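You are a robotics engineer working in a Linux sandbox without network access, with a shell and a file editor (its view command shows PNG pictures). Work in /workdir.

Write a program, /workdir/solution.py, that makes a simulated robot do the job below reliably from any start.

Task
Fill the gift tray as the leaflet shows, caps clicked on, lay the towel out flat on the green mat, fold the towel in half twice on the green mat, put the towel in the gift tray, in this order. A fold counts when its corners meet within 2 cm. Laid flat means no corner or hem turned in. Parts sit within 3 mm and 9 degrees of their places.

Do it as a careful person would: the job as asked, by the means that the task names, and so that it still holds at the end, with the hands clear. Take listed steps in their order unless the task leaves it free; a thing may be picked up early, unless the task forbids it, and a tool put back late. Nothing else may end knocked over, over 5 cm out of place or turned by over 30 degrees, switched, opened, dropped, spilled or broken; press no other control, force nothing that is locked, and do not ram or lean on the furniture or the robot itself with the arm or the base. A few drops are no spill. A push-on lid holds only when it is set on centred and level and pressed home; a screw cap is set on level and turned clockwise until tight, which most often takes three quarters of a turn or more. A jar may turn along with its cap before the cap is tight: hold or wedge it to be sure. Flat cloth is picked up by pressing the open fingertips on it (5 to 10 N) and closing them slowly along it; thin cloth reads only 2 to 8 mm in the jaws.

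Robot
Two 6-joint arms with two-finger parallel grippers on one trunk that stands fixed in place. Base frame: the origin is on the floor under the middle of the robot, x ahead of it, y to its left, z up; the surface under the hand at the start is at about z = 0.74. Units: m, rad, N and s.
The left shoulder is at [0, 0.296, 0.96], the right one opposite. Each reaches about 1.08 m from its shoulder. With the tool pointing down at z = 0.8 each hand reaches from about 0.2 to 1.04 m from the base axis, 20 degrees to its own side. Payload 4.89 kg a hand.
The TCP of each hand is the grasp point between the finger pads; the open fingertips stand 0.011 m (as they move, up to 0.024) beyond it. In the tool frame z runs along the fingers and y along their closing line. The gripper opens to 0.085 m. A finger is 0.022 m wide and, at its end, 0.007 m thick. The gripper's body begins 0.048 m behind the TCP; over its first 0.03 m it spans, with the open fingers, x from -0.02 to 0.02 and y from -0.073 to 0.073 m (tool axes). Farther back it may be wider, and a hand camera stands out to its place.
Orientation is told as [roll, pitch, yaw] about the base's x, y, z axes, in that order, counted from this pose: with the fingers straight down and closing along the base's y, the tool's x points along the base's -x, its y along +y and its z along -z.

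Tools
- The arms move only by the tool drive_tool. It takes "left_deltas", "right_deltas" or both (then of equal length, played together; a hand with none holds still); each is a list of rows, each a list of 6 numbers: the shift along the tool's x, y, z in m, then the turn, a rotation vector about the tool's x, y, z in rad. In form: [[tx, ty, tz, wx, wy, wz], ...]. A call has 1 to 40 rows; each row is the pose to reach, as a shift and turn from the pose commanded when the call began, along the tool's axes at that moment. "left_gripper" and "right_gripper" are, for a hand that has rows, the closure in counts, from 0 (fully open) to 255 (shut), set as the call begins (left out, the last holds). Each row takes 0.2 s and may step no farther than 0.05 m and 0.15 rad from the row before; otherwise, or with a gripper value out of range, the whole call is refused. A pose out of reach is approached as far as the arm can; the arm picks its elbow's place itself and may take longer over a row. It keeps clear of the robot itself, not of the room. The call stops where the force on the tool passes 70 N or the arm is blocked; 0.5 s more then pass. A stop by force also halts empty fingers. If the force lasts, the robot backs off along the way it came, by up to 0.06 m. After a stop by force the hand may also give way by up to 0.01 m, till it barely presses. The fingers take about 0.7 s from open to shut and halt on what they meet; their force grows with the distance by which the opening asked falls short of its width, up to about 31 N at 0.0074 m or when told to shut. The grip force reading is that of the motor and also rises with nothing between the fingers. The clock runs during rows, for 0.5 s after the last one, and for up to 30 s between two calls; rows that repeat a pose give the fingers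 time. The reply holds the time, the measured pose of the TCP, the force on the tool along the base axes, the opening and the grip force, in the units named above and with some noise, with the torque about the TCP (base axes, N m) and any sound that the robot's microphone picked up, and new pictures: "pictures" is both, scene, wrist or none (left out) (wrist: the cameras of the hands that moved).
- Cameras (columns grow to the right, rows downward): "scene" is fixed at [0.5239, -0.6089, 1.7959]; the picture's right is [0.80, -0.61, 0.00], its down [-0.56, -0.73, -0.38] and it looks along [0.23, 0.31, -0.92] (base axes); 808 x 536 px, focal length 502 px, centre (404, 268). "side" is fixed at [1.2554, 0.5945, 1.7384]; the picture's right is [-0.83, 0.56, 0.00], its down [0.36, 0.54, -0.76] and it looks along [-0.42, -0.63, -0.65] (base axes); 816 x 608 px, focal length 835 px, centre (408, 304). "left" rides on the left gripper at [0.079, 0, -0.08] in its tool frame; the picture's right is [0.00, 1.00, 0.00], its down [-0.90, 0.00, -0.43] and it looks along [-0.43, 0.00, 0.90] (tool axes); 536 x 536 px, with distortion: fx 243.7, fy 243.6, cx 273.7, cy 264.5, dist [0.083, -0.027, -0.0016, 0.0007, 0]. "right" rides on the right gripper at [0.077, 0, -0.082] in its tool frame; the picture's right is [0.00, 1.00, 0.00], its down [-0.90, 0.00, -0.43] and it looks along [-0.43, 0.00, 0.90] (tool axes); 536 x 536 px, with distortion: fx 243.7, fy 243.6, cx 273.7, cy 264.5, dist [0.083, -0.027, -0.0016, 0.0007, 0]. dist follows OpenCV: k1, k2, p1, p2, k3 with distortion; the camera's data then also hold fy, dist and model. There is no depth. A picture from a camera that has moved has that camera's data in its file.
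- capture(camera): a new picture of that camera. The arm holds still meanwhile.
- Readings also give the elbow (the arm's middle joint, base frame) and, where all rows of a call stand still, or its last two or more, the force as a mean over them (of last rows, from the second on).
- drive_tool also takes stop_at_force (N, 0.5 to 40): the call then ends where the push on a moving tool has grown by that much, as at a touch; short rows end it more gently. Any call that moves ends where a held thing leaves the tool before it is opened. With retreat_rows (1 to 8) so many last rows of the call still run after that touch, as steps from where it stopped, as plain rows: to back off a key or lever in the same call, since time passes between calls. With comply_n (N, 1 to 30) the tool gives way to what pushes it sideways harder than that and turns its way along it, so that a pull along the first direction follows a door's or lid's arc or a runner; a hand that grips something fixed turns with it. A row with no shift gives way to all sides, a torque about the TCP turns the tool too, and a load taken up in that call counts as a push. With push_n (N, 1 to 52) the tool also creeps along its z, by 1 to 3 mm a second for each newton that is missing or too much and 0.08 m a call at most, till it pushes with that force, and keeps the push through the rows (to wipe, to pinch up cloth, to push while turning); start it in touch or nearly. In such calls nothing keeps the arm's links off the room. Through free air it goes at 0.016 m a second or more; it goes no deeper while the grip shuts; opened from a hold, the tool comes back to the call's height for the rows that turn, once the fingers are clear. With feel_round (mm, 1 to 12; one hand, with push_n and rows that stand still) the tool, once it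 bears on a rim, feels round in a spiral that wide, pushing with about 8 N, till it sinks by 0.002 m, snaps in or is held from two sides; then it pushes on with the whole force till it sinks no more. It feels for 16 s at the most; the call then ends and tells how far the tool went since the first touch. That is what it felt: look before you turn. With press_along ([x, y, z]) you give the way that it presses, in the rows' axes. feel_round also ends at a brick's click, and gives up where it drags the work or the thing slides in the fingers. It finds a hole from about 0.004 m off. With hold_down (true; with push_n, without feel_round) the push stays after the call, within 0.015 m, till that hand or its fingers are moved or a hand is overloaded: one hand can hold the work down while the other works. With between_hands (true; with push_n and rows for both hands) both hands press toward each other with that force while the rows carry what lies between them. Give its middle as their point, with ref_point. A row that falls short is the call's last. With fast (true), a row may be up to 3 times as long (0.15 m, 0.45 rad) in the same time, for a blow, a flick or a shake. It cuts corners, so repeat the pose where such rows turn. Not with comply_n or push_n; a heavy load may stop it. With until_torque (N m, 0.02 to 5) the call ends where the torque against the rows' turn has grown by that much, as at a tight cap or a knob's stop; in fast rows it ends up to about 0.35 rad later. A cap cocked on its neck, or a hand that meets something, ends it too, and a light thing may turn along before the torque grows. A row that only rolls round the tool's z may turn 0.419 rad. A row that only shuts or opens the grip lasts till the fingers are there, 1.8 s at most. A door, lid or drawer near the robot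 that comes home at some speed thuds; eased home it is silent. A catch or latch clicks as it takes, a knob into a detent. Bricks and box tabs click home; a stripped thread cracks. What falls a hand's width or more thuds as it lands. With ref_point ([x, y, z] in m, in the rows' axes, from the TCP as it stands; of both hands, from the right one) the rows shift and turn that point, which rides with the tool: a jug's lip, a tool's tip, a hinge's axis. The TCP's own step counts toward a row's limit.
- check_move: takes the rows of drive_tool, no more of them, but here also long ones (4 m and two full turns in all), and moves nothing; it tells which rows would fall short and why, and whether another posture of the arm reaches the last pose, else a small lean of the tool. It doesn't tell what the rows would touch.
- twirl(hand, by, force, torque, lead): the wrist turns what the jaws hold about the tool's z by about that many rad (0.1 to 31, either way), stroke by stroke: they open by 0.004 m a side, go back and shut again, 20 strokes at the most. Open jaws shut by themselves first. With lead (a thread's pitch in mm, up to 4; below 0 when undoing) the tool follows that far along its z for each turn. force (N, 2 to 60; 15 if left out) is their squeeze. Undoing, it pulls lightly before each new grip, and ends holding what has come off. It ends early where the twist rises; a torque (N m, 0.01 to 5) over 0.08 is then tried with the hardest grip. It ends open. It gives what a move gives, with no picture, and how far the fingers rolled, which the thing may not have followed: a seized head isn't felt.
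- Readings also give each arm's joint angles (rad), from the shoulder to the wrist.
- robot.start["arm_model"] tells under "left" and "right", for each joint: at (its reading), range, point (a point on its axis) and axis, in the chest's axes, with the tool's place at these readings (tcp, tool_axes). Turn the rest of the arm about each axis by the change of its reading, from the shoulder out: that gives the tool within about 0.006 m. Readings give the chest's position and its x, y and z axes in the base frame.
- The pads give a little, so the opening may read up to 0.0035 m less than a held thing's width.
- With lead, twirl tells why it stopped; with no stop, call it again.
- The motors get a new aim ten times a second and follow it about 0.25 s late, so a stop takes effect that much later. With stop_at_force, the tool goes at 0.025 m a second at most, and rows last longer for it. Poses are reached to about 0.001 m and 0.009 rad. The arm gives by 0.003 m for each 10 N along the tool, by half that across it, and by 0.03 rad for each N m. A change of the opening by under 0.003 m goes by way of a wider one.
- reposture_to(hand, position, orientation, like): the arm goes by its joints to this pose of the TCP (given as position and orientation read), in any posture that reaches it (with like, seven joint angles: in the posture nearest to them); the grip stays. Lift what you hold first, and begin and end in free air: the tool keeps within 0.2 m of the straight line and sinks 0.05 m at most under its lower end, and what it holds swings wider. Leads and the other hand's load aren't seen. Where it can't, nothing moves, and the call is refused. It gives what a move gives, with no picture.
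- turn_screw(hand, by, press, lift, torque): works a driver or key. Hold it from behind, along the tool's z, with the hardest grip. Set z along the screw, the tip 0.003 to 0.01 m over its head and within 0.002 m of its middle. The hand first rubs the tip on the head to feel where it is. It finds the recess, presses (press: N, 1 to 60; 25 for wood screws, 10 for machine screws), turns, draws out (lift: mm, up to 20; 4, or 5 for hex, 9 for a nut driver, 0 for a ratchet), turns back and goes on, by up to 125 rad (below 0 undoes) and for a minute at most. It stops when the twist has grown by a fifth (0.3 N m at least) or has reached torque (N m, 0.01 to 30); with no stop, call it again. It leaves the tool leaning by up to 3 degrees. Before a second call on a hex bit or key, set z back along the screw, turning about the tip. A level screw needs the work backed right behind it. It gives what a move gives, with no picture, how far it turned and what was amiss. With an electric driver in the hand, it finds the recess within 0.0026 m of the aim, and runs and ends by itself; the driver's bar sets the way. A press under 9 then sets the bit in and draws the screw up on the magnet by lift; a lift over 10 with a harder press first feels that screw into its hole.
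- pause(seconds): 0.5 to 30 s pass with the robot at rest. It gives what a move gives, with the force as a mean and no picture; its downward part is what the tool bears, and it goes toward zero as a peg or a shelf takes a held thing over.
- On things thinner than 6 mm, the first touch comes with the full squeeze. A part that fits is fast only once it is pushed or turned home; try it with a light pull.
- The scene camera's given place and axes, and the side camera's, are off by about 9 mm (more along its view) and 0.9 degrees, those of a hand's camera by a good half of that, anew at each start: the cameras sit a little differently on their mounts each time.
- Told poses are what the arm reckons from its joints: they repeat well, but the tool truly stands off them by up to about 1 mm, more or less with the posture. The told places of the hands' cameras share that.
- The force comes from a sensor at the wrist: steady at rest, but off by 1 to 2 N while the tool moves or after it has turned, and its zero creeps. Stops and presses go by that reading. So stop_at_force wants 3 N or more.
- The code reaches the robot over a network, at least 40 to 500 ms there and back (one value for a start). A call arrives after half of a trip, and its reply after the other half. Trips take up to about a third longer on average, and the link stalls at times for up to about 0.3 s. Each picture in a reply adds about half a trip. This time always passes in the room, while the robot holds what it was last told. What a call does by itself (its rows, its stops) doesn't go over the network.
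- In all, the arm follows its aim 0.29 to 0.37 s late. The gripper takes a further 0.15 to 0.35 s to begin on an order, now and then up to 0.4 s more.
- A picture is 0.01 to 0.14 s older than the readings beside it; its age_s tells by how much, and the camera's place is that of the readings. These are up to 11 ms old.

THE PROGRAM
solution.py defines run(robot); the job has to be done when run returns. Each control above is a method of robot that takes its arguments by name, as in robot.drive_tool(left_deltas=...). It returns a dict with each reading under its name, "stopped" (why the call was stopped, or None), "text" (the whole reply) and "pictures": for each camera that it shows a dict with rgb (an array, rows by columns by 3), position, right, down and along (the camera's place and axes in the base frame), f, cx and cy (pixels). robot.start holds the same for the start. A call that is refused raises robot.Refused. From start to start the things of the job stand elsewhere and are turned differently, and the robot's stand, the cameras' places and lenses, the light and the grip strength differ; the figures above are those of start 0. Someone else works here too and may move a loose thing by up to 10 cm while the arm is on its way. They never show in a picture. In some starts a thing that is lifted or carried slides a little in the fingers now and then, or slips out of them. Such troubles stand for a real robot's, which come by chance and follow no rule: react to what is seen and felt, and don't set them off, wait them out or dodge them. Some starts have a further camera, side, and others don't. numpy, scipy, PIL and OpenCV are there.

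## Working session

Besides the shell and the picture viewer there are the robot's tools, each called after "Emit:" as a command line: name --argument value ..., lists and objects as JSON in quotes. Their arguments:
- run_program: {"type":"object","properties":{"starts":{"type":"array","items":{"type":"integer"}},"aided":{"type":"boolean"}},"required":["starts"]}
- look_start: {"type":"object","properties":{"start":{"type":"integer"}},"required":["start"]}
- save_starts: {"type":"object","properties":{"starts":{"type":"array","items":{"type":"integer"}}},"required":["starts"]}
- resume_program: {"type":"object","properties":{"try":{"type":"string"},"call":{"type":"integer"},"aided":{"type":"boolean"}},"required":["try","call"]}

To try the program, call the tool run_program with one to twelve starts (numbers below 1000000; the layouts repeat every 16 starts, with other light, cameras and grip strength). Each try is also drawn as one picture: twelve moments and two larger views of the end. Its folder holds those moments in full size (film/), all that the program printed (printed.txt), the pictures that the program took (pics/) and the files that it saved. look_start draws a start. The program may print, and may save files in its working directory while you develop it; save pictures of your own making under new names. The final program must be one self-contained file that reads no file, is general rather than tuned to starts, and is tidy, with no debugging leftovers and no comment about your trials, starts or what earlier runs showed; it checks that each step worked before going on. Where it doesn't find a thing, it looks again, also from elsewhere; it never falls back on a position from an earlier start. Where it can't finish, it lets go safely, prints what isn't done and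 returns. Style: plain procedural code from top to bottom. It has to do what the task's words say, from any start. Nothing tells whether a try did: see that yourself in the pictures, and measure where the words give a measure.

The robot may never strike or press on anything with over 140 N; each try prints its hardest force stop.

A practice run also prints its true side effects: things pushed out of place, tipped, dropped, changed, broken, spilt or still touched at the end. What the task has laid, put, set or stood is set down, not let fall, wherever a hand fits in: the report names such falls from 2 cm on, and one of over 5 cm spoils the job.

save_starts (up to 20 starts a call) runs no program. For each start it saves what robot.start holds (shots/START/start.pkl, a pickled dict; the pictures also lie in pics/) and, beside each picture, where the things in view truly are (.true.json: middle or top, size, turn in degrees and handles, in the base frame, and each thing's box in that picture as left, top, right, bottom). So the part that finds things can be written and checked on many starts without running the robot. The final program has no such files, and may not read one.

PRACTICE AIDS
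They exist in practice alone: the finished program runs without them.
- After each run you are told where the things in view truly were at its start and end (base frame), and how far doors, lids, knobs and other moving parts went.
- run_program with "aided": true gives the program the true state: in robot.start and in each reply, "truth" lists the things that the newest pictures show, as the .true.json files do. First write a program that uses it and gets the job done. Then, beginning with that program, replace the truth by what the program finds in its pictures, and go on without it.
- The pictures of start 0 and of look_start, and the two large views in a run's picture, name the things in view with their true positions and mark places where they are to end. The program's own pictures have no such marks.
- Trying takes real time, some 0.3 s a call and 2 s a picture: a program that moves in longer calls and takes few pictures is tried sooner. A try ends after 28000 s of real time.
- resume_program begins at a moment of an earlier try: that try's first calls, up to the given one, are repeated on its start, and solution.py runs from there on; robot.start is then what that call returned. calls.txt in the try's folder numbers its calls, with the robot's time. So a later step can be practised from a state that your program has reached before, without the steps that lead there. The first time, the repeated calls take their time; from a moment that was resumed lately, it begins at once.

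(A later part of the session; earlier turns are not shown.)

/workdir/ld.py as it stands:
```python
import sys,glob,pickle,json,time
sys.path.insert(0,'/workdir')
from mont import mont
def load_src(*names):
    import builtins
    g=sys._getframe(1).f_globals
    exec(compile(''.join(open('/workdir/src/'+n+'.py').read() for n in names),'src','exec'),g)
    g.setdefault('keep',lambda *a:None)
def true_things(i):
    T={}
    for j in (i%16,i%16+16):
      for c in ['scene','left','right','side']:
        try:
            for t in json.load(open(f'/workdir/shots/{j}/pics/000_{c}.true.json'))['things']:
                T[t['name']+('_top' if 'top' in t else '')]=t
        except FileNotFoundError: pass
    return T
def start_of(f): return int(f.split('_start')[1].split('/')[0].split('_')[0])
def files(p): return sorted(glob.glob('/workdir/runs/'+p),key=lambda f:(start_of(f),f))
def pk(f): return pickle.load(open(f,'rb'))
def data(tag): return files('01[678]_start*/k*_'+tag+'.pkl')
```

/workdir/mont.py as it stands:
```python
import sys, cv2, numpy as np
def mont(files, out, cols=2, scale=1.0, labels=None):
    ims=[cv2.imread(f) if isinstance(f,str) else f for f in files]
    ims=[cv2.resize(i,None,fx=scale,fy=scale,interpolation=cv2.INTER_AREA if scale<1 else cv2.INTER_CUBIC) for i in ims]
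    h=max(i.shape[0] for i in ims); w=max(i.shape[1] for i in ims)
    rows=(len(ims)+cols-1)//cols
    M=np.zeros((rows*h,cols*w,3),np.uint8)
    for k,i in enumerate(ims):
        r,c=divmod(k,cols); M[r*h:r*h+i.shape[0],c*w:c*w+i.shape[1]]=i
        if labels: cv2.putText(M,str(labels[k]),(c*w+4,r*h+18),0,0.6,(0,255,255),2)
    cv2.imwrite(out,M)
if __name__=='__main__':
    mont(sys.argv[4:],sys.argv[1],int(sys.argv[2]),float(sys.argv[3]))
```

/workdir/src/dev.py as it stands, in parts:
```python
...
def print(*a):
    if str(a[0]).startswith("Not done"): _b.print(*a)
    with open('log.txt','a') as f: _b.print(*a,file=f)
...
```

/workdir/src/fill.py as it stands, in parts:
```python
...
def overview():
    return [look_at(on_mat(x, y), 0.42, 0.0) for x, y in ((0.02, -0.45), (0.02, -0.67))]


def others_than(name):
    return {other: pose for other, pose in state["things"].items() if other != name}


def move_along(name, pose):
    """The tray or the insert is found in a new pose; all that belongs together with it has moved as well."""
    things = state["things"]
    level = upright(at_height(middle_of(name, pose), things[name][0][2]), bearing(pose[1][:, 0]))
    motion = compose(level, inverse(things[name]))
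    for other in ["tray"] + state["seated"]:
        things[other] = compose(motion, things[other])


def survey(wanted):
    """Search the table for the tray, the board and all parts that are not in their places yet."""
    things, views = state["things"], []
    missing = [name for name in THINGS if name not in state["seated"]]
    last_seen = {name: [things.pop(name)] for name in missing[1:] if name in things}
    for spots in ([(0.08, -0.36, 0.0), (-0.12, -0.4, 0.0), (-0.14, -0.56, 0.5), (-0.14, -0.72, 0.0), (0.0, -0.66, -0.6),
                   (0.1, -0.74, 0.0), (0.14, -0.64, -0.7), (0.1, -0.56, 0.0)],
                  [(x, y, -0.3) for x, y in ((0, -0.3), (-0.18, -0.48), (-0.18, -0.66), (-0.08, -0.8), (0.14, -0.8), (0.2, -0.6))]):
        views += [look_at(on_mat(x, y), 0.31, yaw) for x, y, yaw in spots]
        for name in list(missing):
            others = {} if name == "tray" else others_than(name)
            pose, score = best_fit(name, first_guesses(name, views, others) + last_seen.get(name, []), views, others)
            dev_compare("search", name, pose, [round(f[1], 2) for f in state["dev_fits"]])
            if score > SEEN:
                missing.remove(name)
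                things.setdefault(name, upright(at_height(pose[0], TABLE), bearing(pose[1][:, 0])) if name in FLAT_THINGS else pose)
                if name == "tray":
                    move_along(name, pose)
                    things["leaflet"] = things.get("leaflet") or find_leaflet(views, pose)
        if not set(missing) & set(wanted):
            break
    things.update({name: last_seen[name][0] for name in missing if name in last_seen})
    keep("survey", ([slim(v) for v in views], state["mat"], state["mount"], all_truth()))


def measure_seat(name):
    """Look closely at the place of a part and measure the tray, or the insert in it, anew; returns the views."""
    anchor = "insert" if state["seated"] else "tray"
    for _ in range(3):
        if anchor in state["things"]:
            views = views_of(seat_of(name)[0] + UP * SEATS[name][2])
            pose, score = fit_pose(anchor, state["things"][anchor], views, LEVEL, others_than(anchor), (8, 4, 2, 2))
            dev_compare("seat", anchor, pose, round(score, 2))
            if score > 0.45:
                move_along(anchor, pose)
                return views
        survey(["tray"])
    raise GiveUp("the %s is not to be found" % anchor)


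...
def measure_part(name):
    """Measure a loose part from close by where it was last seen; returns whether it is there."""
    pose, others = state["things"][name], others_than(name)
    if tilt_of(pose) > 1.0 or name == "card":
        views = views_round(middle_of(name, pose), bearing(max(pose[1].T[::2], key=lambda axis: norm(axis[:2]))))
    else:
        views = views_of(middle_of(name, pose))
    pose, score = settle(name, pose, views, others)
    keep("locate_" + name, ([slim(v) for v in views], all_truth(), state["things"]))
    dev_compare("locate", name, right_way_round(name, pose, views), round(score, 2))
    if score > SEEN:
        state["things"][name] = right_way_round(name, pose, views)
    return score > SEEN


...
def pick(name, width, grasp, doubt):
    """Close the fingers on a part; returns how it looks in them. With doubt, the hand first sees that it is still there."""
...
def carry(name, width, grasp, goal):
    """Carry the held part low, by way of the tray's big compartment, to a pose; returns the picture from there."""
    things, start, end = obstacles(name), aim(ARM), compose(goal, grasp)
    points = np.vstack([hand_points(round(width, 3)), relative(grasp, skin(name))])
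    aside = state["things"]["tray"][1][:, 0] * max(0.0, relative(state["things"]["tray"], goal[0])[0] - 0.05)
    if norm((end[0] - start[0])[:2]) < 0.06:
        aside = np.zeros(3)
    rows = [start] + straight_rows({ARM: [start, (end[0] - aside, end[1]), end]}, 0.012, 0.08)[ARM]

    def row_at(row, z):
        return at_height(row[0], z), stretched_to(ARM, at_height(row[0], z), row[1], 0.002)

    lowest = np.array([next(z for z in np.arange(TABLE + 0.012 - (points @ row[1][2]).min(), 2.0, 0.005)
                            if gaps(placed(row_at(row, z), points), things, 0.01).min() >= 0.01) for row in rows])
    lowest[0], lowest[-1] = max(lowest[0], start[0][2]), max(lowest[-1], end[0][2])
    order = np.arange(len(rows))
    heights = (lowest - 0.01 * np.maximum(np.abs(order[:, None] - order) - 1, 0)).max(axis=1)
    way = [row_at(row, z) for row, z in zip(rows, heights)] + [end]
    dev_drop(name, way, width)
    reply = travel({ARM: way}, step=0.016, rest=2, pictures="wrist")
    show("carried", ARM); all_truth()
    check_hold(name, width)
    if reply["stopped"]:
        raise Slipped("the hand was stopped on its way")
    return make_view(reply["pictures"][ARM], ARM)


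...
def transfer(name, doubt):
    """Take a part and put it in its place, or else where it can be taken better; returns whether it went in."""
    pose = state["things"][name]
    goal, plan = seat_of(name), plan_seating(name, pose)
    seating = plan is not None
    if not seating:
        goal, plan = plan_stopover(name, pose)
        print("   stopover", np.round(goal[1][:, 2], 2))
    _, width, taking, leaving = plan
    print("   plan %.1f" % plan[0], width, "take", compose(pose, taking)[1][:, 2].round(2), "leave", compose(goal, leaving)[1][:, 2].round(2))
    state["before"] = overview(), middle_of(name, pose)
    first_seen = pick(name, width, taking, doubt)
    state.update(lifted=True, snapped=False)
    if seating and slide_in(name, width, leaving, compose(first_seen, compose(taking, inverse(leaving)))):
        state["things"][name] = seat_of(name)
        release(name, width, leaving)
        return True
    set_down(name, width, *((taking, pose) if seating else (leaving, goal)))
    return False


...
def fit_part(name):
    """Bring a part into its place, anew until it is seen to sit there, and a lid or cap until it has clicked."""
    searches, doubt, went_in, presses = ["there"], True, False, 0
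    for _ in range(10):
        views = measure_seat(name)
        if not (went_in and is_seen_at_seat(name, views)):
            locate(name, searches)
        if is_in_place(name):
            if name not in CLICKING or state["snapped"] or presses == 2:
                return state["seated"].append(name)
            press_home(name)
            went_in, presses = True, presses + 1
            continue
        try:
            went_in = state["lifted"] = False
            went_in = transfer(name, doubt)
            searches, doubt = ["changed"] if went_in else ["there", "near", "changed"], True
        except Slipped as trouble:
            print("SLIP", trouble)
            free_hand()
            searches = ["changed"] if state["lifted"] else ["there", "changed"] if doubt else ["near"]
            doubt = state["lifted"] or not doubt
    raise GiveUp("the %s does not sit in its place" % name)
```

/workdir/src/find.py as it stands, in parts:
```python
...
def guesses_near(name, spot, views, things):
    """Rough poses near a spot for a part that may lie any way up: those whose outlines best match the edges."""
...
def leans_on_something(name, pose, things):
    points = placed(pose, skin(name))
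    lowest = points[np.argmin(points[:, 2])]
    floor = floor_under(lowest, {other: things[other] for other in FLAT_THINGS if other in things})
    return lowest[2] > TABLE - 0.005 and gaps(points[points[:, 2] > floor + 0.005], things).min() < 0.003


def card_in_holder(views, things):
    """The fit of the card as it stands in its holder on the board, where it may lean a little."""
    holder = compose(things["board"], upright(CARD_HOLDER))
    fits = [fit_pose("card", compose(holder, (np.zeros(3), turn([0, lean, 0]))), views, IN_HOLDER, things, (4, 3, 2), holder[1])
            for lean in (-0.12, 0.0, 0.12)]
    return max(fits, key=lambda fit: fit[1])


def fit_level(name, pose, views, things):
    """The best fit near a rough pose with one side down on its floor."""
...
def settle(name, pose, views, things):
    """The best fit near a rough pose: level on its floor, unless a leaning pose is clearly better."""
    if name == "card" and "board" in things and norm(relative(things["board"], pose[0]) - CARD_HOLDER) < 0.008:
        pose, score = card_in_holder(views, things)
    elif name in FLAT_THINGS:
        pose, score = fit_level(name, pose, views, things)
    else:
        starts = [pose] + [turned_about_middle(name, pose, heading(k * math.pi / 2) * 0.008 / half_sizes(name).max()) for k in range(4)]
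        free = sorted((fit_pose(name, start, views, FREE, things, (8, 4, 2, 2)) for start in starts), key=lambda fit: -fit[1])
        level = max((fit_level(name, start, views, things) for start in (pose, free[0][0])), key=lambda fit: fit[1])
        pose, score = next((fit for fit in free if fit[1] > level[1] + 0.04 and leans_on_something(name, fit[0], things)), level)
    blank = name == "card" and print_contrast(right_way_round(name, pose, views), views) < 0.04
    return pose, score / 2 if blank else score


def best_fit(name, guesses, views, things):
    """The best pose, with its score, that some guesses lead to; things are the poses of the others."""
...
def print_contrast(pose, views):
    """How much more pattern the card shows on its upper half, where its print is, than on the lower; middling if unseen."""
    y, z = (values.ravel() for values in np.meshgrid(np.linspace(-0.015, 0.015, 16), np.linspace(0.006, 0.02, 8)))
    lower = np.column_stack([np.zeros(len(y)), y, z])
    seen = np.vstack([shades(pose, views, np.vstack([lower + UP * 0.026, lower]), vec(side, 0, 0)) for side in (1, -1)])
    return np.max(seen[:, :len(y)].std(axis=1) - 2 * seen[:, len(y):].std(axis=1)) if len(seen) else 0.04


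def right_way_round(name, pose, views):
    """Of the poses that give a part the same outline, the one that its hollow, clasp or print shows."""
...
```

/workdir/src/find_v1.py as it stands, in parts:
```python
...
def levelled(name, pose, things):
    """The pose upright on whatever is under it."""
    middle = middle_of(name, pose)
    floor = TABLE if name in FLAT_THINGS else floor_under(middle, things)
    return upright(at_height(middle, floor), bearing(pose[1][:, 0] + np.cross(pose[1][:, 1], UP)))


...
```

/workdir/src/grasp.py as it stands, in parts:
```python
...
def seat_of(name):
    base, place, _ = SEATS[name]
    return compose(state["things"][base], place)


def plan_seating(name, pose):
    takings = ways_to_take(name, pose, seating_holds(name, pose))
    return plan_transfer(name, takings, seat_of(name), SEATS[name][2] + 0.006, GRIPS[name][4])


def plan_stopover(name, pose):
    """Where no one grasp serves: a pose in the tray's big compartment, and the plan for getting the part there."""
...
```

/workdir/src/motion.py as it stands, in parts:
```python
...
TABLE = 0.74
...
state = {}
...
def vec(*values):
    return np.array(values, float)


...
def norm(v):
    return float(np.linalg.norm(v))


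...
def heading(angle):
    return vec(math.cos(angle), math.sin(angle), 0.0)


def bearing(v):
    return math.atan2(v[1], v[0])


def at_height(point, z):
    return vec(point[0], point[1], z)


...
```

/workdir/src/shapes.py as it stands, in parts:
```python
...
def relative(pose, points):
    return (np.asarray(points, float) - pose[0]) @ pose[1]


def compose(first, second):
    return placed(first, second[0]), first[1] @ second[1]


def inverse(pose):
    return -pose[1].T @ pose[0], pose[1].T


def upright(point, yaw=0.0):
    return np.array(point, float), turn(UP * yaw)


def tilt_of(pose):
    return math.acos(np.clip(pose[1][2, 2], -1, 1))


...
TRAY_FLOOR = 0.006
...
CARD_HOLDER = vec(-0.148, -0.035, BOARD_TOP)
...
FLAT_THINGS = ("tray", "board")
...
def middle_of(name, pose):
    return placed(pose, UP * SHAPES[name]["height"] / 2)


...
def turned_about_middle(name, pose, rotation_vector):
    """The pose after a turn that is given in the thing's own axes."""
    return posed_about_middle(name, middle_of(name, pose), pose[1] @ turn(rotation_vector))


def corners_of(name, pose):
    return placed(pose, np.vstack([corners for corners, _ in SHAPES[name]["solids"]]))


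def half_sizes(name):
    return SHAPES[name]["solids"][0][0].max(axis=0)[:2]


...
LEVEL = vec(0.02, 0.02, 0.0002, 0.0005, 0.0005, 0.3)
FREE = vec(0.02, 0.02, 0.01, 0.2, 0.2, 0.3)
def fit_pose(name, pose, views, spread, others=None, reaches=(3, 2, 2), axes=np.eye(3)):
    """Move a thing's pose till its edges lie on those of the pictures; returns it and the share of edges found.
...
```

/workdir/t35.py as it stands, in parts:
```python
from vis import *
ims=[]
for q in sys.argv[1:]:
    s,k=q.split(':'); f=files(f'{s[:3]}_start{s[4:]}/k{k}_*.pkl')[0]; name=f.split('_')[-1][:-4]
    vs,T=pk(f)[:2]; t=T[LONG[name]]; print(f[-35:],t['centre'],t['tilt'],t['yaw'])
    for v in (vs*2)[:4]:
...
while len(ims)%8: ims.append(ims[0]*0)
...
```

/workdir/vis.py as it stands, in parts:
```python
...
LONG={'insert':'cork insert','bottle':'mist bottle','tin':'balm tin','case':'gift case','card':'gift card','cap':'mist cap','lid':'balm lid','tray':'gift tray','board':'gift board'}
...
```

```bash
cd /workdir && for s in 5 13; do echo "## $s"; grep "insert true\|tray true\|SLIP\|=====" runs/052_start$s/log.txt | cut -c1-150 | awk '{k=$0} k!=p{print} {p=k}' | head -44; done; python t35.py 052_0:009 052_5:009 052_13:009 052_0:012 2>&1 | tail -5; ls runs/052_start0/ | head -30
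```

```text
## 5
   search tray true [0.835, -0.445, 0.752] y -90.0 t 0 err [ 0.3  0.5 -0.2] yaw 0.1 tilt 0.0 [0.77, 0.69, 0.66]
   search insert true [0.9, -0.686, 0.767] y -180.0 t 0 err [-0.1  0.5 -0.5] yaw -179.8 tilt 0.0 [0.76, 0.76, 0.76]
===== insert
   seat tray true [0.835, -0.445, 0.752] y -90.0 t 0 err [ 0.6  0.5 -0.4] yaw 0.1 tilt 0.0 0.85
   locate insert true [0.9, -0.686, 0.767] y -180.0 t 0 err [ 0.2  0.3 -0.8] yaw -179.9 tilt 0.0 0.76
   hover insert true [0.9, -0.686, 0.767] y -180.0 t 0 err [ 0.2  0.3 -0.8] yaw -179.9 tilt 0.0 0.7
   expected insert true [0.9, -0.687, 0.767] y 180.0 t 0 err [ 0.3  0.7 -0.8] yaw 179.9 tilt 0.2
   in hand insert true [0.9, -0.687, 0.767] y 180.0 t 0 err [-0.   0.5 -1.1] yaw -179.8 tilt 0.0 0.65
   expected insert true [0.973, -0.445, 0.789] y -90.0 t 0 err [ 0.   0.1 -1. ] yaw -89.8 tilt 0.1
   in hand insert true [0.973, -0.445, 0.789] y -90.0 t 0 err [ 0.5 -1.2 -1.6] yaw -89.5 tilt 0.2 0.71
   seat tray true [0.835, -0.445, 0.752] y -90.0 t 0 err [ 0.8  0.8 -0.5] yaw -0.3 tilt 0.0 0.64
   in place? insert true [0.972, -0.445, 0.762] y -90.0 t 0 err [ 0.1 -0.3 -1.2] yaw -90.0 tilt 0.6 0.79 [-0.7 -0.3 -1.2]
===== card
   seat insert true [0.972, -0.445, 0.762] y -90.0 t 0 err [ 0.2  0.3 -0.9] yaw -90.0 tilt 0.6 0.73
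   search tray true [0.835, -0.445, 0.752] y -90.0 t 0 err [ 0.3  0.3 -0. ] yaw 0.1 tilt 0.0 [0.66, 0.63, 0.62]
SLIP dev drop
   seat insert true [0.972, -0.445, 0.762] y -90.0 t 0 err [ 0.4  0.4 -1.8] yaw -90.0 tilt 0.6 0.68
   seat insert true [0.978, -0.449, 0.762] y -90.0 t 0 err [-4.7  0.3 -2.3] yaw -89.0 tilt 0.0 0.38
   search tray true [0.841, -0.45, 0.752] y -89.0 t 0 err [0.3 0.4 0.1] yaw 0.9 tilt 0.0 [0.65, 0.64, 0.61]
   seat insert true [0.978, -0.449, 0.762] y -90.0 t 0 err [ 1.   0.3 -2.8] yaw -89.4 tilt 0.6 0.61
   anchor insert true [1.013, -0.45, 0.762] y -93.0 t 0 err [-31.3   2.8  -3.5] yaw -92.6 tilt 0.0 0.18
   seat insert true [1.014, -0.45, 0.762] y -93.0 t 0 err [-34.6   1.3  -3.4] yaw -89.8 tilt 0.0 0.13
   search tray true [0.876, -0.442, 0.752] y -93.0 t 0 err [-6.4  0.1 -0.1] yaw -2.4 tilt 0.0 [0.66, 0.65, 0.56]
   seat insert true [1.014, -0.45, 0.762] y -93.0 t 0 err [-7.8  1.  -4.3] yaw -92.3 tilt 0.6 0.41
   search tray true [0.876, -0.442, 0.752] y -93.0 t 0 err [-6.2  0.1 -0.1] yaw -2.4 tilt 0.0 [0.66, 0.65, 0.56]
   seat insert true [1.014, -0.45, 0.762] y -93.0 t 0 err [-7.7  0.9 -4.3] yaw -92.3 tilt 0.6 0.42
   search tray true [0.876, -0.442, 0.752] y -93.0 t 0 err [-6.3  0.  -0.1] yaw -2.4 tilt 0.0 [0.67, 0.65, 0.55]
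## 13
   search tray true [0.785, -0.445, 0.752] y -90.0 t 0 err [-1.7  0.8  0.2] yaw 0.2 tilt 0.0 [0.76, 0.71, 0.64]
   search insert true [0.942, -0.686, 0.767] y 3.0 t 7 err [-1.5  1.2 -0.6] yaw 3.3 tilt 6.6 [0.82, 0.82, 0.82]
===== insert
   seat tray true [0.785, -0.445, 0.752] y -90.0 t 0 err [-0.7  0.4 -0.4] yaw 0.2 tilt 0.0 0.79
   locate insert true [0.942, -0.686, 0.767] y 3.0 t 7 err [-1.1  0.7 -1.5] yaw 3.4 tilt 6.1 0.69
   hover insert true [0.942, -0.686, 0.767] y 3.0 t 7 err [-1.1  0.7 -1.5] yaw 3.4 tilt 6.1 0.69
   expected insert true [0.942, -0.685, 0.767] y 3.0 t 7 err [-1.6  0.2 -0.8] yaw 3.4 tilt 6.0
   in hand insert true [0.942, -0.685, 0.767] y 3.0 t 7 err [-0.9  0.6 -2. ] yaw 3.5 tilt 5.9 0.62
   expected insert true [0.921, -0.445, 0.789] y -90.0 t 1 err [-0.1  1.6 -0.6] yaw -89.7 tilt 0.2
   in hand insert true [0.921, -0.445, 0.789] y -90.0 t 1 err [ 0.1  0.2 -1.6] yaw -89.7 tilt 0.2 0.61
   seat tray true [0.785, -0.445, 0.752] y -90.0 t 0 err [-0.9  0.5 -0.4] yaw 0.2 tilt 0.0 0.83
   in place? insert true [0.921, -0.445, 0.762] y -90.0 t 0 err [-0.5  0.2 -0.7] yaw -89.7 tilt 0.9 0.86 [-0.6 -0.7 -0.7]
===== card
   seat insert true [0.921, -0.445, 0.762] y -90.0 t 0 err [-0.3  0.4 -0.5] yaw -89.7 tilt 0.9 0.77
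   search tray true [0.785, -0.445, 0.752] y -90.0 t 0 err [-1.6  0.5  0.3] yaw 0.2 tilt 0.0 [0.62, 0.61, 0.58]
SLIP dev drop
   seat insert true [0.921, -0.445, 0.762] y -90.0 t 0 err [-0.6  0.5  0.5] yaw -89.8 tilt 0.9 0.75
SLIP the fingers cannot get at the card
   seat insert true [0.921, -0.445, 0.762] y -90.0 t 0 err [-0.6  0.6  0.3] yaw -89.8 tilt 0.0 0.77
SLIP the fingers cannot get at the card
   seat insert true [0.921, -0.445, 0.762] y -90.0 t 0 err [-0.8  0.6  0.3] yaw -89.8 tilt 0.0 0.75
SLIP the fingers cannot get at the card
   seat insert true [0.921, -0.445, 0.762] y -90.0 t 0 err [-0.7  0.7  0.4] yaw -89.8 tilt 0.0 0.74
SLIP the fingers cannot get at the card
   seat insert true [0.921, -0.445, 0.762] y -90.0 t 0 err [-0.6  0.7  0.3] yaw -89.8 tilt 0.0 0.77
SLIP the card is not in the fingers
   seat insert true [0.921, -0.445, 0.762] y -90.0 t 0 err [-0.6  0.4  0.2] yaw -89.8 tilt 0.0 0.79
   search tray true [0.785, -0.445, 0.752] y -90.0 t 0 err [-1.4  0.6  0.4] yaw 0.2 tilt 0.0 [0.62, 0.61, 0.59]
SLIP the fingers cannot get at the card
   seat insert true [0.921, -0.445, 0.762] y -90.0 t 0 err [-1.   1.2  1.9] yaw -89.6 tilt 0.9 0.62
   search tray true [0.785, -0.445, 0.752] y -90.0 t 0 err [-1.6  0.6  0.4] yaw 0.2 tilt 0.0 [0.62, 0.6, 0.59]
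SLIP the fingers cannot get at the card
   seat insert true [0.921, -0.445, 0.762] y -90.0 t 0 err [-1.8  1.9  5.1] yaw -90.0 tilt 0.9 0.35
   search tray true [0.785, -0.445, 0.752] y -90.0 t 0 err [-1.4  0.5  0.3] yaw 0.2 tilt 0.0 [0.62, 0.61, 0.58]
   seat insert true [0.921, -0.445, 0.762] y -90.0 t 0 err [-2.   2.7  5.3] yaw -89.8 tilt 0.9 0.41
   search tray true [0.785, -0.445, 0.752] y -90.0 t 0 err [-1.4  0.6  0.3] yaw 0.2 tilt 0.0 [0.64, 0.62, 0.59]
   seat insert true [0.921, -0.445, 0.762] y -90.0 t 0 err [-1.9  2.7  5.3] yaw -89.9 tilt 0.9 0.42
   search tray true [0.785, -0.445, 0.752] y -90.0 t 0 err [-1.5  0.6  0.4] yaw 0.2 tilt 0.0 [0.62, 0.6, 0.58]
Traceback (most recent call last):
  File "/workdir/t35.py", line 6, in <module>
    for v in (vs*2)[:4]:
              ~~^~
TypeError: unsupported operand type(s) for *: 'dict' and 'int'
calls.txt
film
film.png
k001_survey.pkl
k002_locate_insert.pkl
k003_hand_insert.pkl
k004_hand_insert.pkl
k005_placed_insert.pkl
k006_locate_card.pkl
k007_survey.pkl
k008_locate_card.pkl
k009_hand_card.pkl
k010_fallen_card.pkl
k011_fallen_card.pkl
k012_locate_card.pkl
k013_locate_card.pkl
k014_fallen_card.pkl
k015_locate_card.pkl
k016_locate_card.pkl
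k017_fallen_card.pkl
k018_locate_card.pkl
k019_locate_card.pkl
k020_fallen_card.pkl
k021_locate_card.pkl
k022_locate_card.pkl
k023_fallen_card.pkl
k024_locate_card.pkl
log.txt
pics
printed.txt
```

```bash
cd /workdir && python t35.py 052_0:006 052_5:006 052_9:006 052_13:006 052_0:010 052_0:012 2>&1 | tail -6; cat > t39.py <<'E'
import os; os.environ['OMP_NUM_THREADS']='1'; os.environ['OPENBLAS_NUM_THREADS']='1'
from ld import *
load_src('motion','camera','shapes','find','grasp','fill')
from vis import LONG
for f in files('05[12]_start*/k*_locate_card.pkl'):
    vs,T,things=pk(f); t=T['gift card']; p=things['card']; state['things']=things
    if t['tilt']>5 or 'board' not in things: continue
    o=others_than('card'); q,s=card_in_holder(vs,o)
    if norm(relative(things['board'],np.array(t['centre']))[:2]-CARD_HOLDER[:2])>0.02: continue
    print(f[-36:-16],len(vs),((middle_of('card',q)-t['centre'])*1000).round(1),'%.2f'%s,'pc %.3f'%print_contrast(q,vs),'board',((middle_of('board',things['board'])-T['gift board']['centre'])*1000).round(1)[:2])
E
python t39.py
```

```text
Traceback (most recent call last):
  File "/workdir/t35.py", line 8, in <module>
    ims.append(cv2.resize(im[...,::-1],(150,150),interpolation=cv2.INTER_CUBIC))
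               ~~~~~~~~~~^^^^^^^^^^^^^^^^^^^^^^^^^^^^^^^^^^^^^^^^^^^^^^^^^^^^^^
cv2.error: OpenCV(4.12.0) /io/opencv/modules/imgproc/src/resize.cpp:4208: error: (-215:Assertion failed) !ssize.empty() in function 'resize'

runs/052_start0/k006 4 [-0.2 -0.4  0.8] 0.41 pc -0.172 board [-0.8 -0.8]
runs/052_start0/k008 4 [ 0.3 -0.6 -1.5] 0.61 pc -0.255 board [ 0.4 -0.4]
runs/052_start1/k006 4 [ 0.5  0.6 -0.9] 0.67 pc -0.973 board [0.1 0.8]
runs/052_start1/k007 4 [-0.   0.5 -1. ] 0.66 pc -0.936 board [0.1 0.8]
runs/052_start1/k009 4 [-0.2  0.6 -1. ] 0.67 pc -0.094 board [0.1 0.8]
runs/052_start4/k006 4 [-0.2  1.1 -0.4] 0.60 pc -0.231 board [-0.2  1.5]
runs/052_start5/k006 4 [-1.5  0.3 -0.9] 0.45 pc -0.253 board [-1.1  0.7]
runs/052_start5/k008 4 [ 1.4  0.3 -1.1] 0.62 pc -0.213 board [1.1 1.3]
runs/052_start5/k012 4 [ 1.2  0.4 -1.1] 0.67 pc -0.643 board [1.1 1.3]
runs/052_start9/k006 4 [-0.1  0.4  1. ] 0.39 pc -0.087 board [-1.5  0.7]
runs/052_start9/k008 4 [-2.8  0.2 -0.9] 0.43 pc 0.109 board [-2.1  0.8]
uns/052_start13/k006 4 [-0.6  0.5 -0.6] 0.55 pc -0.167 board [-0.4  0.8]
uns/052_start13/k008 4 [-0.8  0.5 -0.5] 0.52 pc -0.121 board [-0.5  1. ]
uns/052_start13/k013 4 [-0.8  0.6 -0.2] 0.60 pc -0.168 board [-0.5  1. ]
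uns/051_start32/k025 2 [ 0.2  0.1 -0.6] 0.56 pc 0.040 board [1. 1.]
uns/051_start33/k022 2 [ 0.2 -0.1 -1.2] 0.60 pc 0.040 board [0.4 0.5]
uns/051_start34/k022 2 [-0.5  0.7 -0.6] 0.66 pc 0.040 board [ 0.4 -0.1]
uns/051_start35/k022 2 [ 2.3 -0.4 -0.6] 0.70 pc 0.040 board [ 1.5 -0.7]
uns/051_start36/k022 2 [ 0.8  0.3 -0.8] 0.54 pc 0.040 board [0.8 0.9]
uns/051_start37/k034 2 [-0.8  2.5 -0.5] 0.65 pc 0.040 board [-2.1  1.9]
uns/051_start38/k023 2 [ 0.9 -0.  -0.8] 0.58 pc 0.040 board [ 1.2 -0. ]
uns/051_start39/k028 2 [ 0.3  0.1 -1.2] 0.71 pc 0.040 board [0.8 0.6]
uns/051_start40/k022 2 [ 0.5  0.  -1.3] 0.57 pc 0.040 board [0.5 0.4]
uns/051_start41/k029 2 [ 1.6  0.9 -0.2] 0.52 pc 0.040 board [2.2 1.5]
uns/051_start42/k034 2 [ 1.   0.8 -1.8] 0.59 pc 0.040 board [-0.6  1.1]
uns/051_start47/k022 2 [-0.   1.4 -1.2] 0.53 pc 0.040 board [0.9 1. ]
```

View /workdir/v/crop.png

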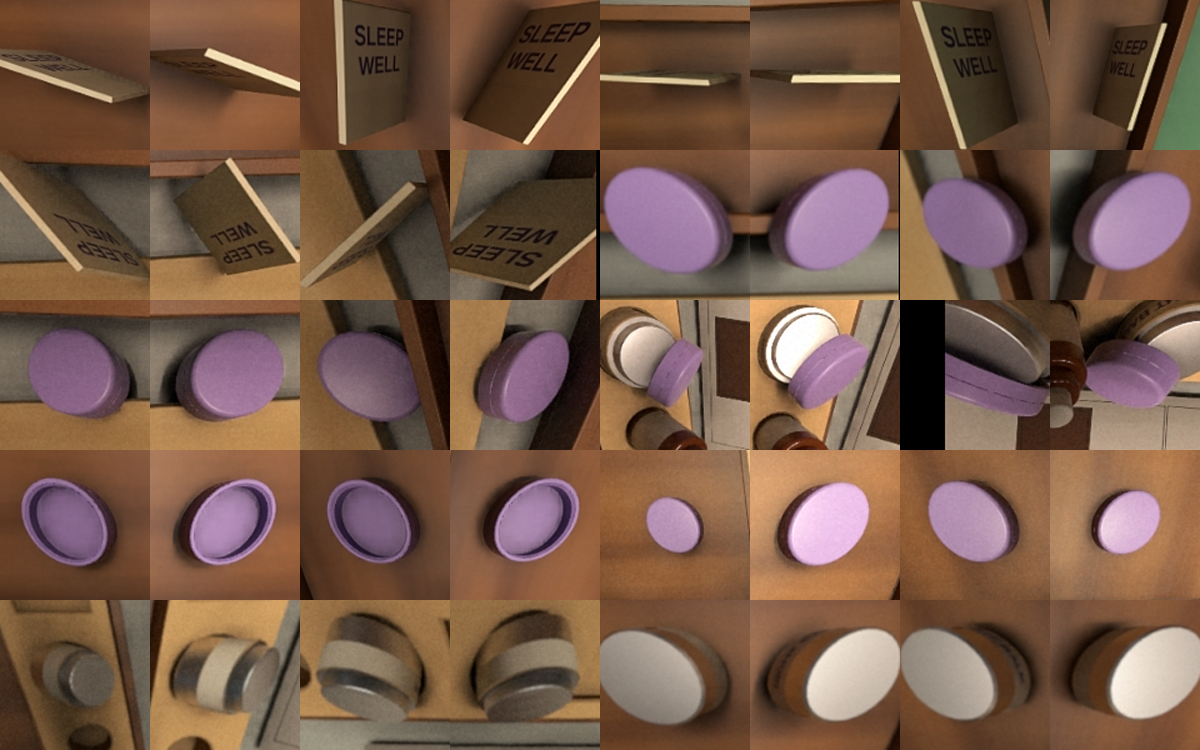

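```bash
cd /workdir && python t35.py 052_0:010 052_5:013 052_13:015 052_0:011 2>&1 | tail -6; ls runs/052_start5 runs/052_start13 | grep fallen | tr '\n' ' '; cat t34.py
```

```text
/runs/052_start5/k013_hand_card.pkl [0.687, -0.685, 0.777] 1 -180.0
Traceback (most recent call last):
  File "/workdir/t35.py", line 6, in <module>
    for v in (vs*2)[:4]:
              ~~^~
TypeError: unsupported operand type(s) for *: 'dict' and 'int'
k009_fallen_card.pkl k010_fallen_card.pkl k011_fallen_card.pkl k012_fallen_card.pkl k015_fallen_card.pkl k018_fallen_card.pkl k021_fallen_card.pkl k024_fallen_card.pkl k028_fallen_card.pkl k032_fallen_card.pkl k033_fallen_card.pkl k009_fallen_card.pkl k010_fallen_card.pkl k011_fallen_card.pkl k014_fallen_card.pkl k015_fallen_card.pkl import os; os.environ['OMP_NUM_THREADS']='1'; os.environ['OPENBLAS_NUM_THREADS']='1'
from ld import *
load_src('motion','camera','shapes','find','grasp','fill')
from vis import LONG
import builtins
cv2.setNumThreads(1)
k=int(sys.argv[1]); print=lambda *a:None
todo=[]
for f in files('050_start*/k*_fallen_*.pkl'):
    name=f.split('_')[-1][:-4]
    if name=='insert' or name not in sys.argv[2:]: continue
    vs,T,things,spot=pk(f); t=T[LONG[name]]
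    if norm((spot-t['centre'])[:2])<0.03: todo.append((f,name,vs,t,things,spot))
for f,name,vs,t,things,spot in todo[k::2]:
    state['things']=things; others=others_than(name); t0=time.time()
    g=guesses_near(name,spot,vs,others); t1=time.time()
    p,s=best_fit(name,g,vs,others); p=right_way_round(name,p,vs) if p else p
    builtins.print(name,start_of(f),f.split('/')[-1][:4],'%.0f+%.0fs'%(t1-t0,time.time()-t1),'z',t['centre'][2],'tilt',t['tilt'],p and ('fit %.0f'%math.degrees(tilt_of(p)),'e %.0f'%(1000*norm(middle_of(name,p)-t['centre']))),[round(float(x[1]),2) for x in state['dev_fits']],'%.2f'%print_contrast(p,vs) if name=='card' and p else state.pop('dev_h',''))
```

```bash
cd /workdir && python t35.py 052_0:010 052_5:014 052_13:015 052_13:032 2>&1 | tail -6; python - <<'E'
from ld import *
load_src('motion','camera','shapes','find','grasp','fill')
for g in ['052_start0/k010*','052_start0/k011*','052_start13/k032*']:
    vs,T,things,spot=pk(files(g)[0]); print(spot,T['gift card']['centre'])
E
```

```text
uns/052_start0/k010_fallen_card.pkl [0.805, -0.36, 0.747] 90 65.0
uns/052_start5/k014_fallen_card.pkl [0.823, -0.455, 0.747] 90 2.0
ns/052_start13/k015_fallen_card.pkl [0.751, -0.497, 0.747] 90 42.0
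ns/052_start13/k032_fallen_card.pkl [0.732, -0.487, 0.747] 90 -2.0
[ 0.80329095 -0.36632318  0.74      ] [0.805, -0.36, 0.747]
[ 0.65129095 -0.64432318  0.74      ] [0.805, -0.36, 0.747]
[ 0.72176223 -0.48225934  0.74      ] [0.732, -0.487, 0.747]
```

View /workdir/v/crop.png

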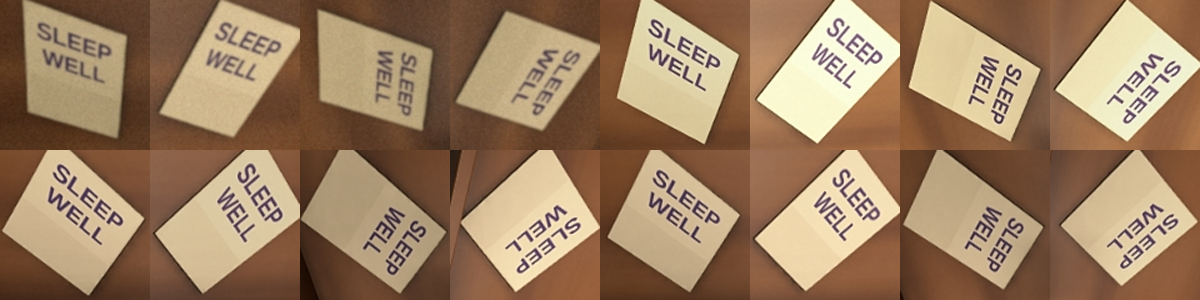

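```bash
cd /workdir && python - <<'E'
def sub(p,a,b):
    s=open(p).read(); assert s.count(a)==1,(p,a,s.count(a)); open(p,'w').write(s.replace(a,b))
sub('src/shapes.py','''def corners_of(name, pose):''','''def levelled(name, pose, z):
    """The pose stood upright at a height."""
    return upright(at_height(middle_of(name, pose), z), bearing(pose[1][:, 0]))


def corners_of(name, pose):''')
F='src/fill.py'
sub(F,'''    level = upright(at_height(middle_of(name, pose), things[name][0][2]), bearing(pose[1][:, 0]))
    motion = compose(level, inverse(things[name]))
''','''    motion = compose(levelled(name, pose, TABLE), inverse(levelled(name, things[name], TABLE)))
''')
sub(F,'''upright(at_height(pose[0], TABLE), bearing(pose[1][:, 0])) if name in FLAT_THINGS else pose)''','''levelled(name, pose, TABLE) if name in FLAT_THINGS else pose)''')
sub(F,'''            pose, score = fit_pose(anchor, state["things"][anchor], views, LEVEL, others_than(anchor), (8, 4, 2, 2))
''','''            point, axes = state["things"][anchor]
            fits = [fit_pose(anchor, (point + vec(x, y, 0), axes), views, LEVEL, others_than(anchor), (8, 4, 2, 2))
                    for x in (-0.008, 0, 0.008) for y in (-0.008, 0, 0.008)]
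            pose, score = max(fits, key=lambda fit: fit[1])
''')
sub(F,'''    if tilt_of(pose) > 1.0 or name == "card":
''','''    if tilt_of(pose) > (0.3 if name == "card" else 1.0):
''')
sub(F,'''things, 0.01).min() >= 0.01) for row in rows])''','''things, 0.016).min() >= 0.016) for row in rows])''')
sub(F,'''    state["before"] = overview(), middle_of(name, pose)
    first_seen = pick(name, width, taking, doubt)
    state.update(lifted=True, snapped=False)
''','''    before = overview(), middle_of(name, pose)
    state.setdefault("before", before)
    first_seen = pick(name, width, taking, doubt)
    state.update(lifted=True, snapped=False, before=before)
''')
sub(F,'''    searches, doubt, went_in, presses = ["there"], True, False, 0
''','''    searches, went_in, misses, presses = ["there"], False, 0, 0
    state.pop("before", None)
''')
sub(F,'''                return state["seated"].append(name)
''','''                state["things"][name] = levelled(name, state["things"][name], seat_of(name)[0][2])
                return state["seated"].append(name)
''')
sub(F,'''            went_in = transfer(name, doubt)
            searches, doubt = ["changed"] if went_in else ["there", "near", "changed"], True
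''','''            went_in = transfer(name, doubt=misses % 2 == 0)
            searches, misses = ["changed"] if went_in else ["there", "near", "changed"], 0
''')
sub(F,'''            searches = ["changed"] if state["lifted"] else ["there", "changed"] if doubt else ["near"]
            doubt = state["lifted"] or not doubt
''','''            misses = 0 if state["lifted"] else misses + 1
            searches = (["changed"], ["there", "changed"], ["near"])[misses % 3]
''')
sub('src/find.py','''        pose, score = card_in_holder(views, things)
    elif name in FLAT_THINGS:
        pose, score = fit_level(name, pose, views, things)
    else:
        starts = [pose] + [turned_about_middle(name, pose, heading(k * math.pi / 2) * 0.008 / half_sizes(name).max()) for k in range(4)]
        free = sorted((fit_pose(name, start, views, FREE, things, (8, 4, 2, 2)) for start in starts), key=lambda fit: -fit[1])
        level = max((fit_level(name, start, views, things) for start in (pose, free[0][0])), key=lambda fit: fit[1])
        pose, score = next((fit for fit in free if fit[1] > level[1] + 0.04 and leans_on_something(name, fit[0], things)), level)
    blank = name == "card" and print_contrast(right_way_round(name, pose, views), views) < 0.04
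    return pose, score / 2 if blank else score
''','''        return card_in_holder(views, things)
    if name in FLAT_THINGS:
        return fit_level(name, pose, views, things)
    starts = [pose] + [turned_about_middle(name, pose, heading(k * math.pi / 2) * 0.008 / half_sizes(name).max()) for k in range(4)]
    free = sorted((fit_pose(name, start, views, FREE, things, (8, 4, 2, 2)) for start in starts), key=lambda fit: -fit[1])
    level = max((fit_level(name, start, views, things) for start in (pose, free[0][0])), key=lambda fit: fit[1])
    return next((fit for fit in free if fit[1] > level[1] + 0.04 and leans_on_something(name, fit[0], things)), level)
''')
E
cat > t40.py <<'E'
import os; os.environ['OMP_NUM_THREADS']='1'; os.environ['OPENBLAS_NUM_THREADS']='1'
from ld import *
load_src('motion','camera','shapes','find','grasp','fill')
from vis import LONG
import builtins; print=lambda *a:None
k=int(sys.argv[1])
for g in ['052_start0/k010','052_start13/k015','052_start13/k032','052_start9/k012','052_start5/k014','052_start13/k033'][k::2]:
    f=files(g+'_fallen*')
    if not f: continue
    f=f[0]; vs,T,things,spot=pk(f); t=T['gift card']; state['things']=things; state['mat']=pk(files(f.split('/')[-2]+'/k001*')[0])[1]
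    things['tray']=levelled('tray',things['tray'],TABLE); things['insert']=levelled('insert',things['insert'],TABLE+TRAY_FLOOR)
    o=others_than('card'); p,s=best_fit('card',guesses_near('card',spot,vs,o),vs,o); p=right_way_round('card',p,vs)
    out='%s e %s tilt %.0f %.2f'%(g,((middle_of('card',p)-t['centre'])*1000).round(1),math.degrees(tilt_of(p)),s); name='card'; things[name]=p
    try:
        for i in range(3):
            pl=plan_seating(name,p)
            if pl: out+=' seat %.1f'%pl[0]; break
            q,pl=plan_stopover(name,p); out+=' stop(%d) %.1f'%(math.degrees(tilt_of(q)),pl[0])+(' take %d'%math.degrees(math.acos(-compose(p,pl[2])[1][2,2]))); p=things[name]=q
    except Slipped: out+=' CANNOT'
    builtins.print(out,flush=True)
E
(python t40.py 0 & python t40.py 1; wait)
```

```text
052_start0/k010 e [-0.  -0.1 -0.4] tilt 90 0.59 seat 5.7
052_start13/k015 e [0.3 0.  0.6] tilt 90 0.46 seat 5.5
052_start13/k032 e [-0.9  0.1  0.2] tilt 90 0.51 seat 5.5
052_start13/k033 e [-0.1 -0.5  0.3] tilt 90 0.45 seat 5.5
052_start5/k014 e [ 0.5 -0.7  0.1] tilt 90 0.47 stop(0) 5.5 take 29 seat 0.0
```

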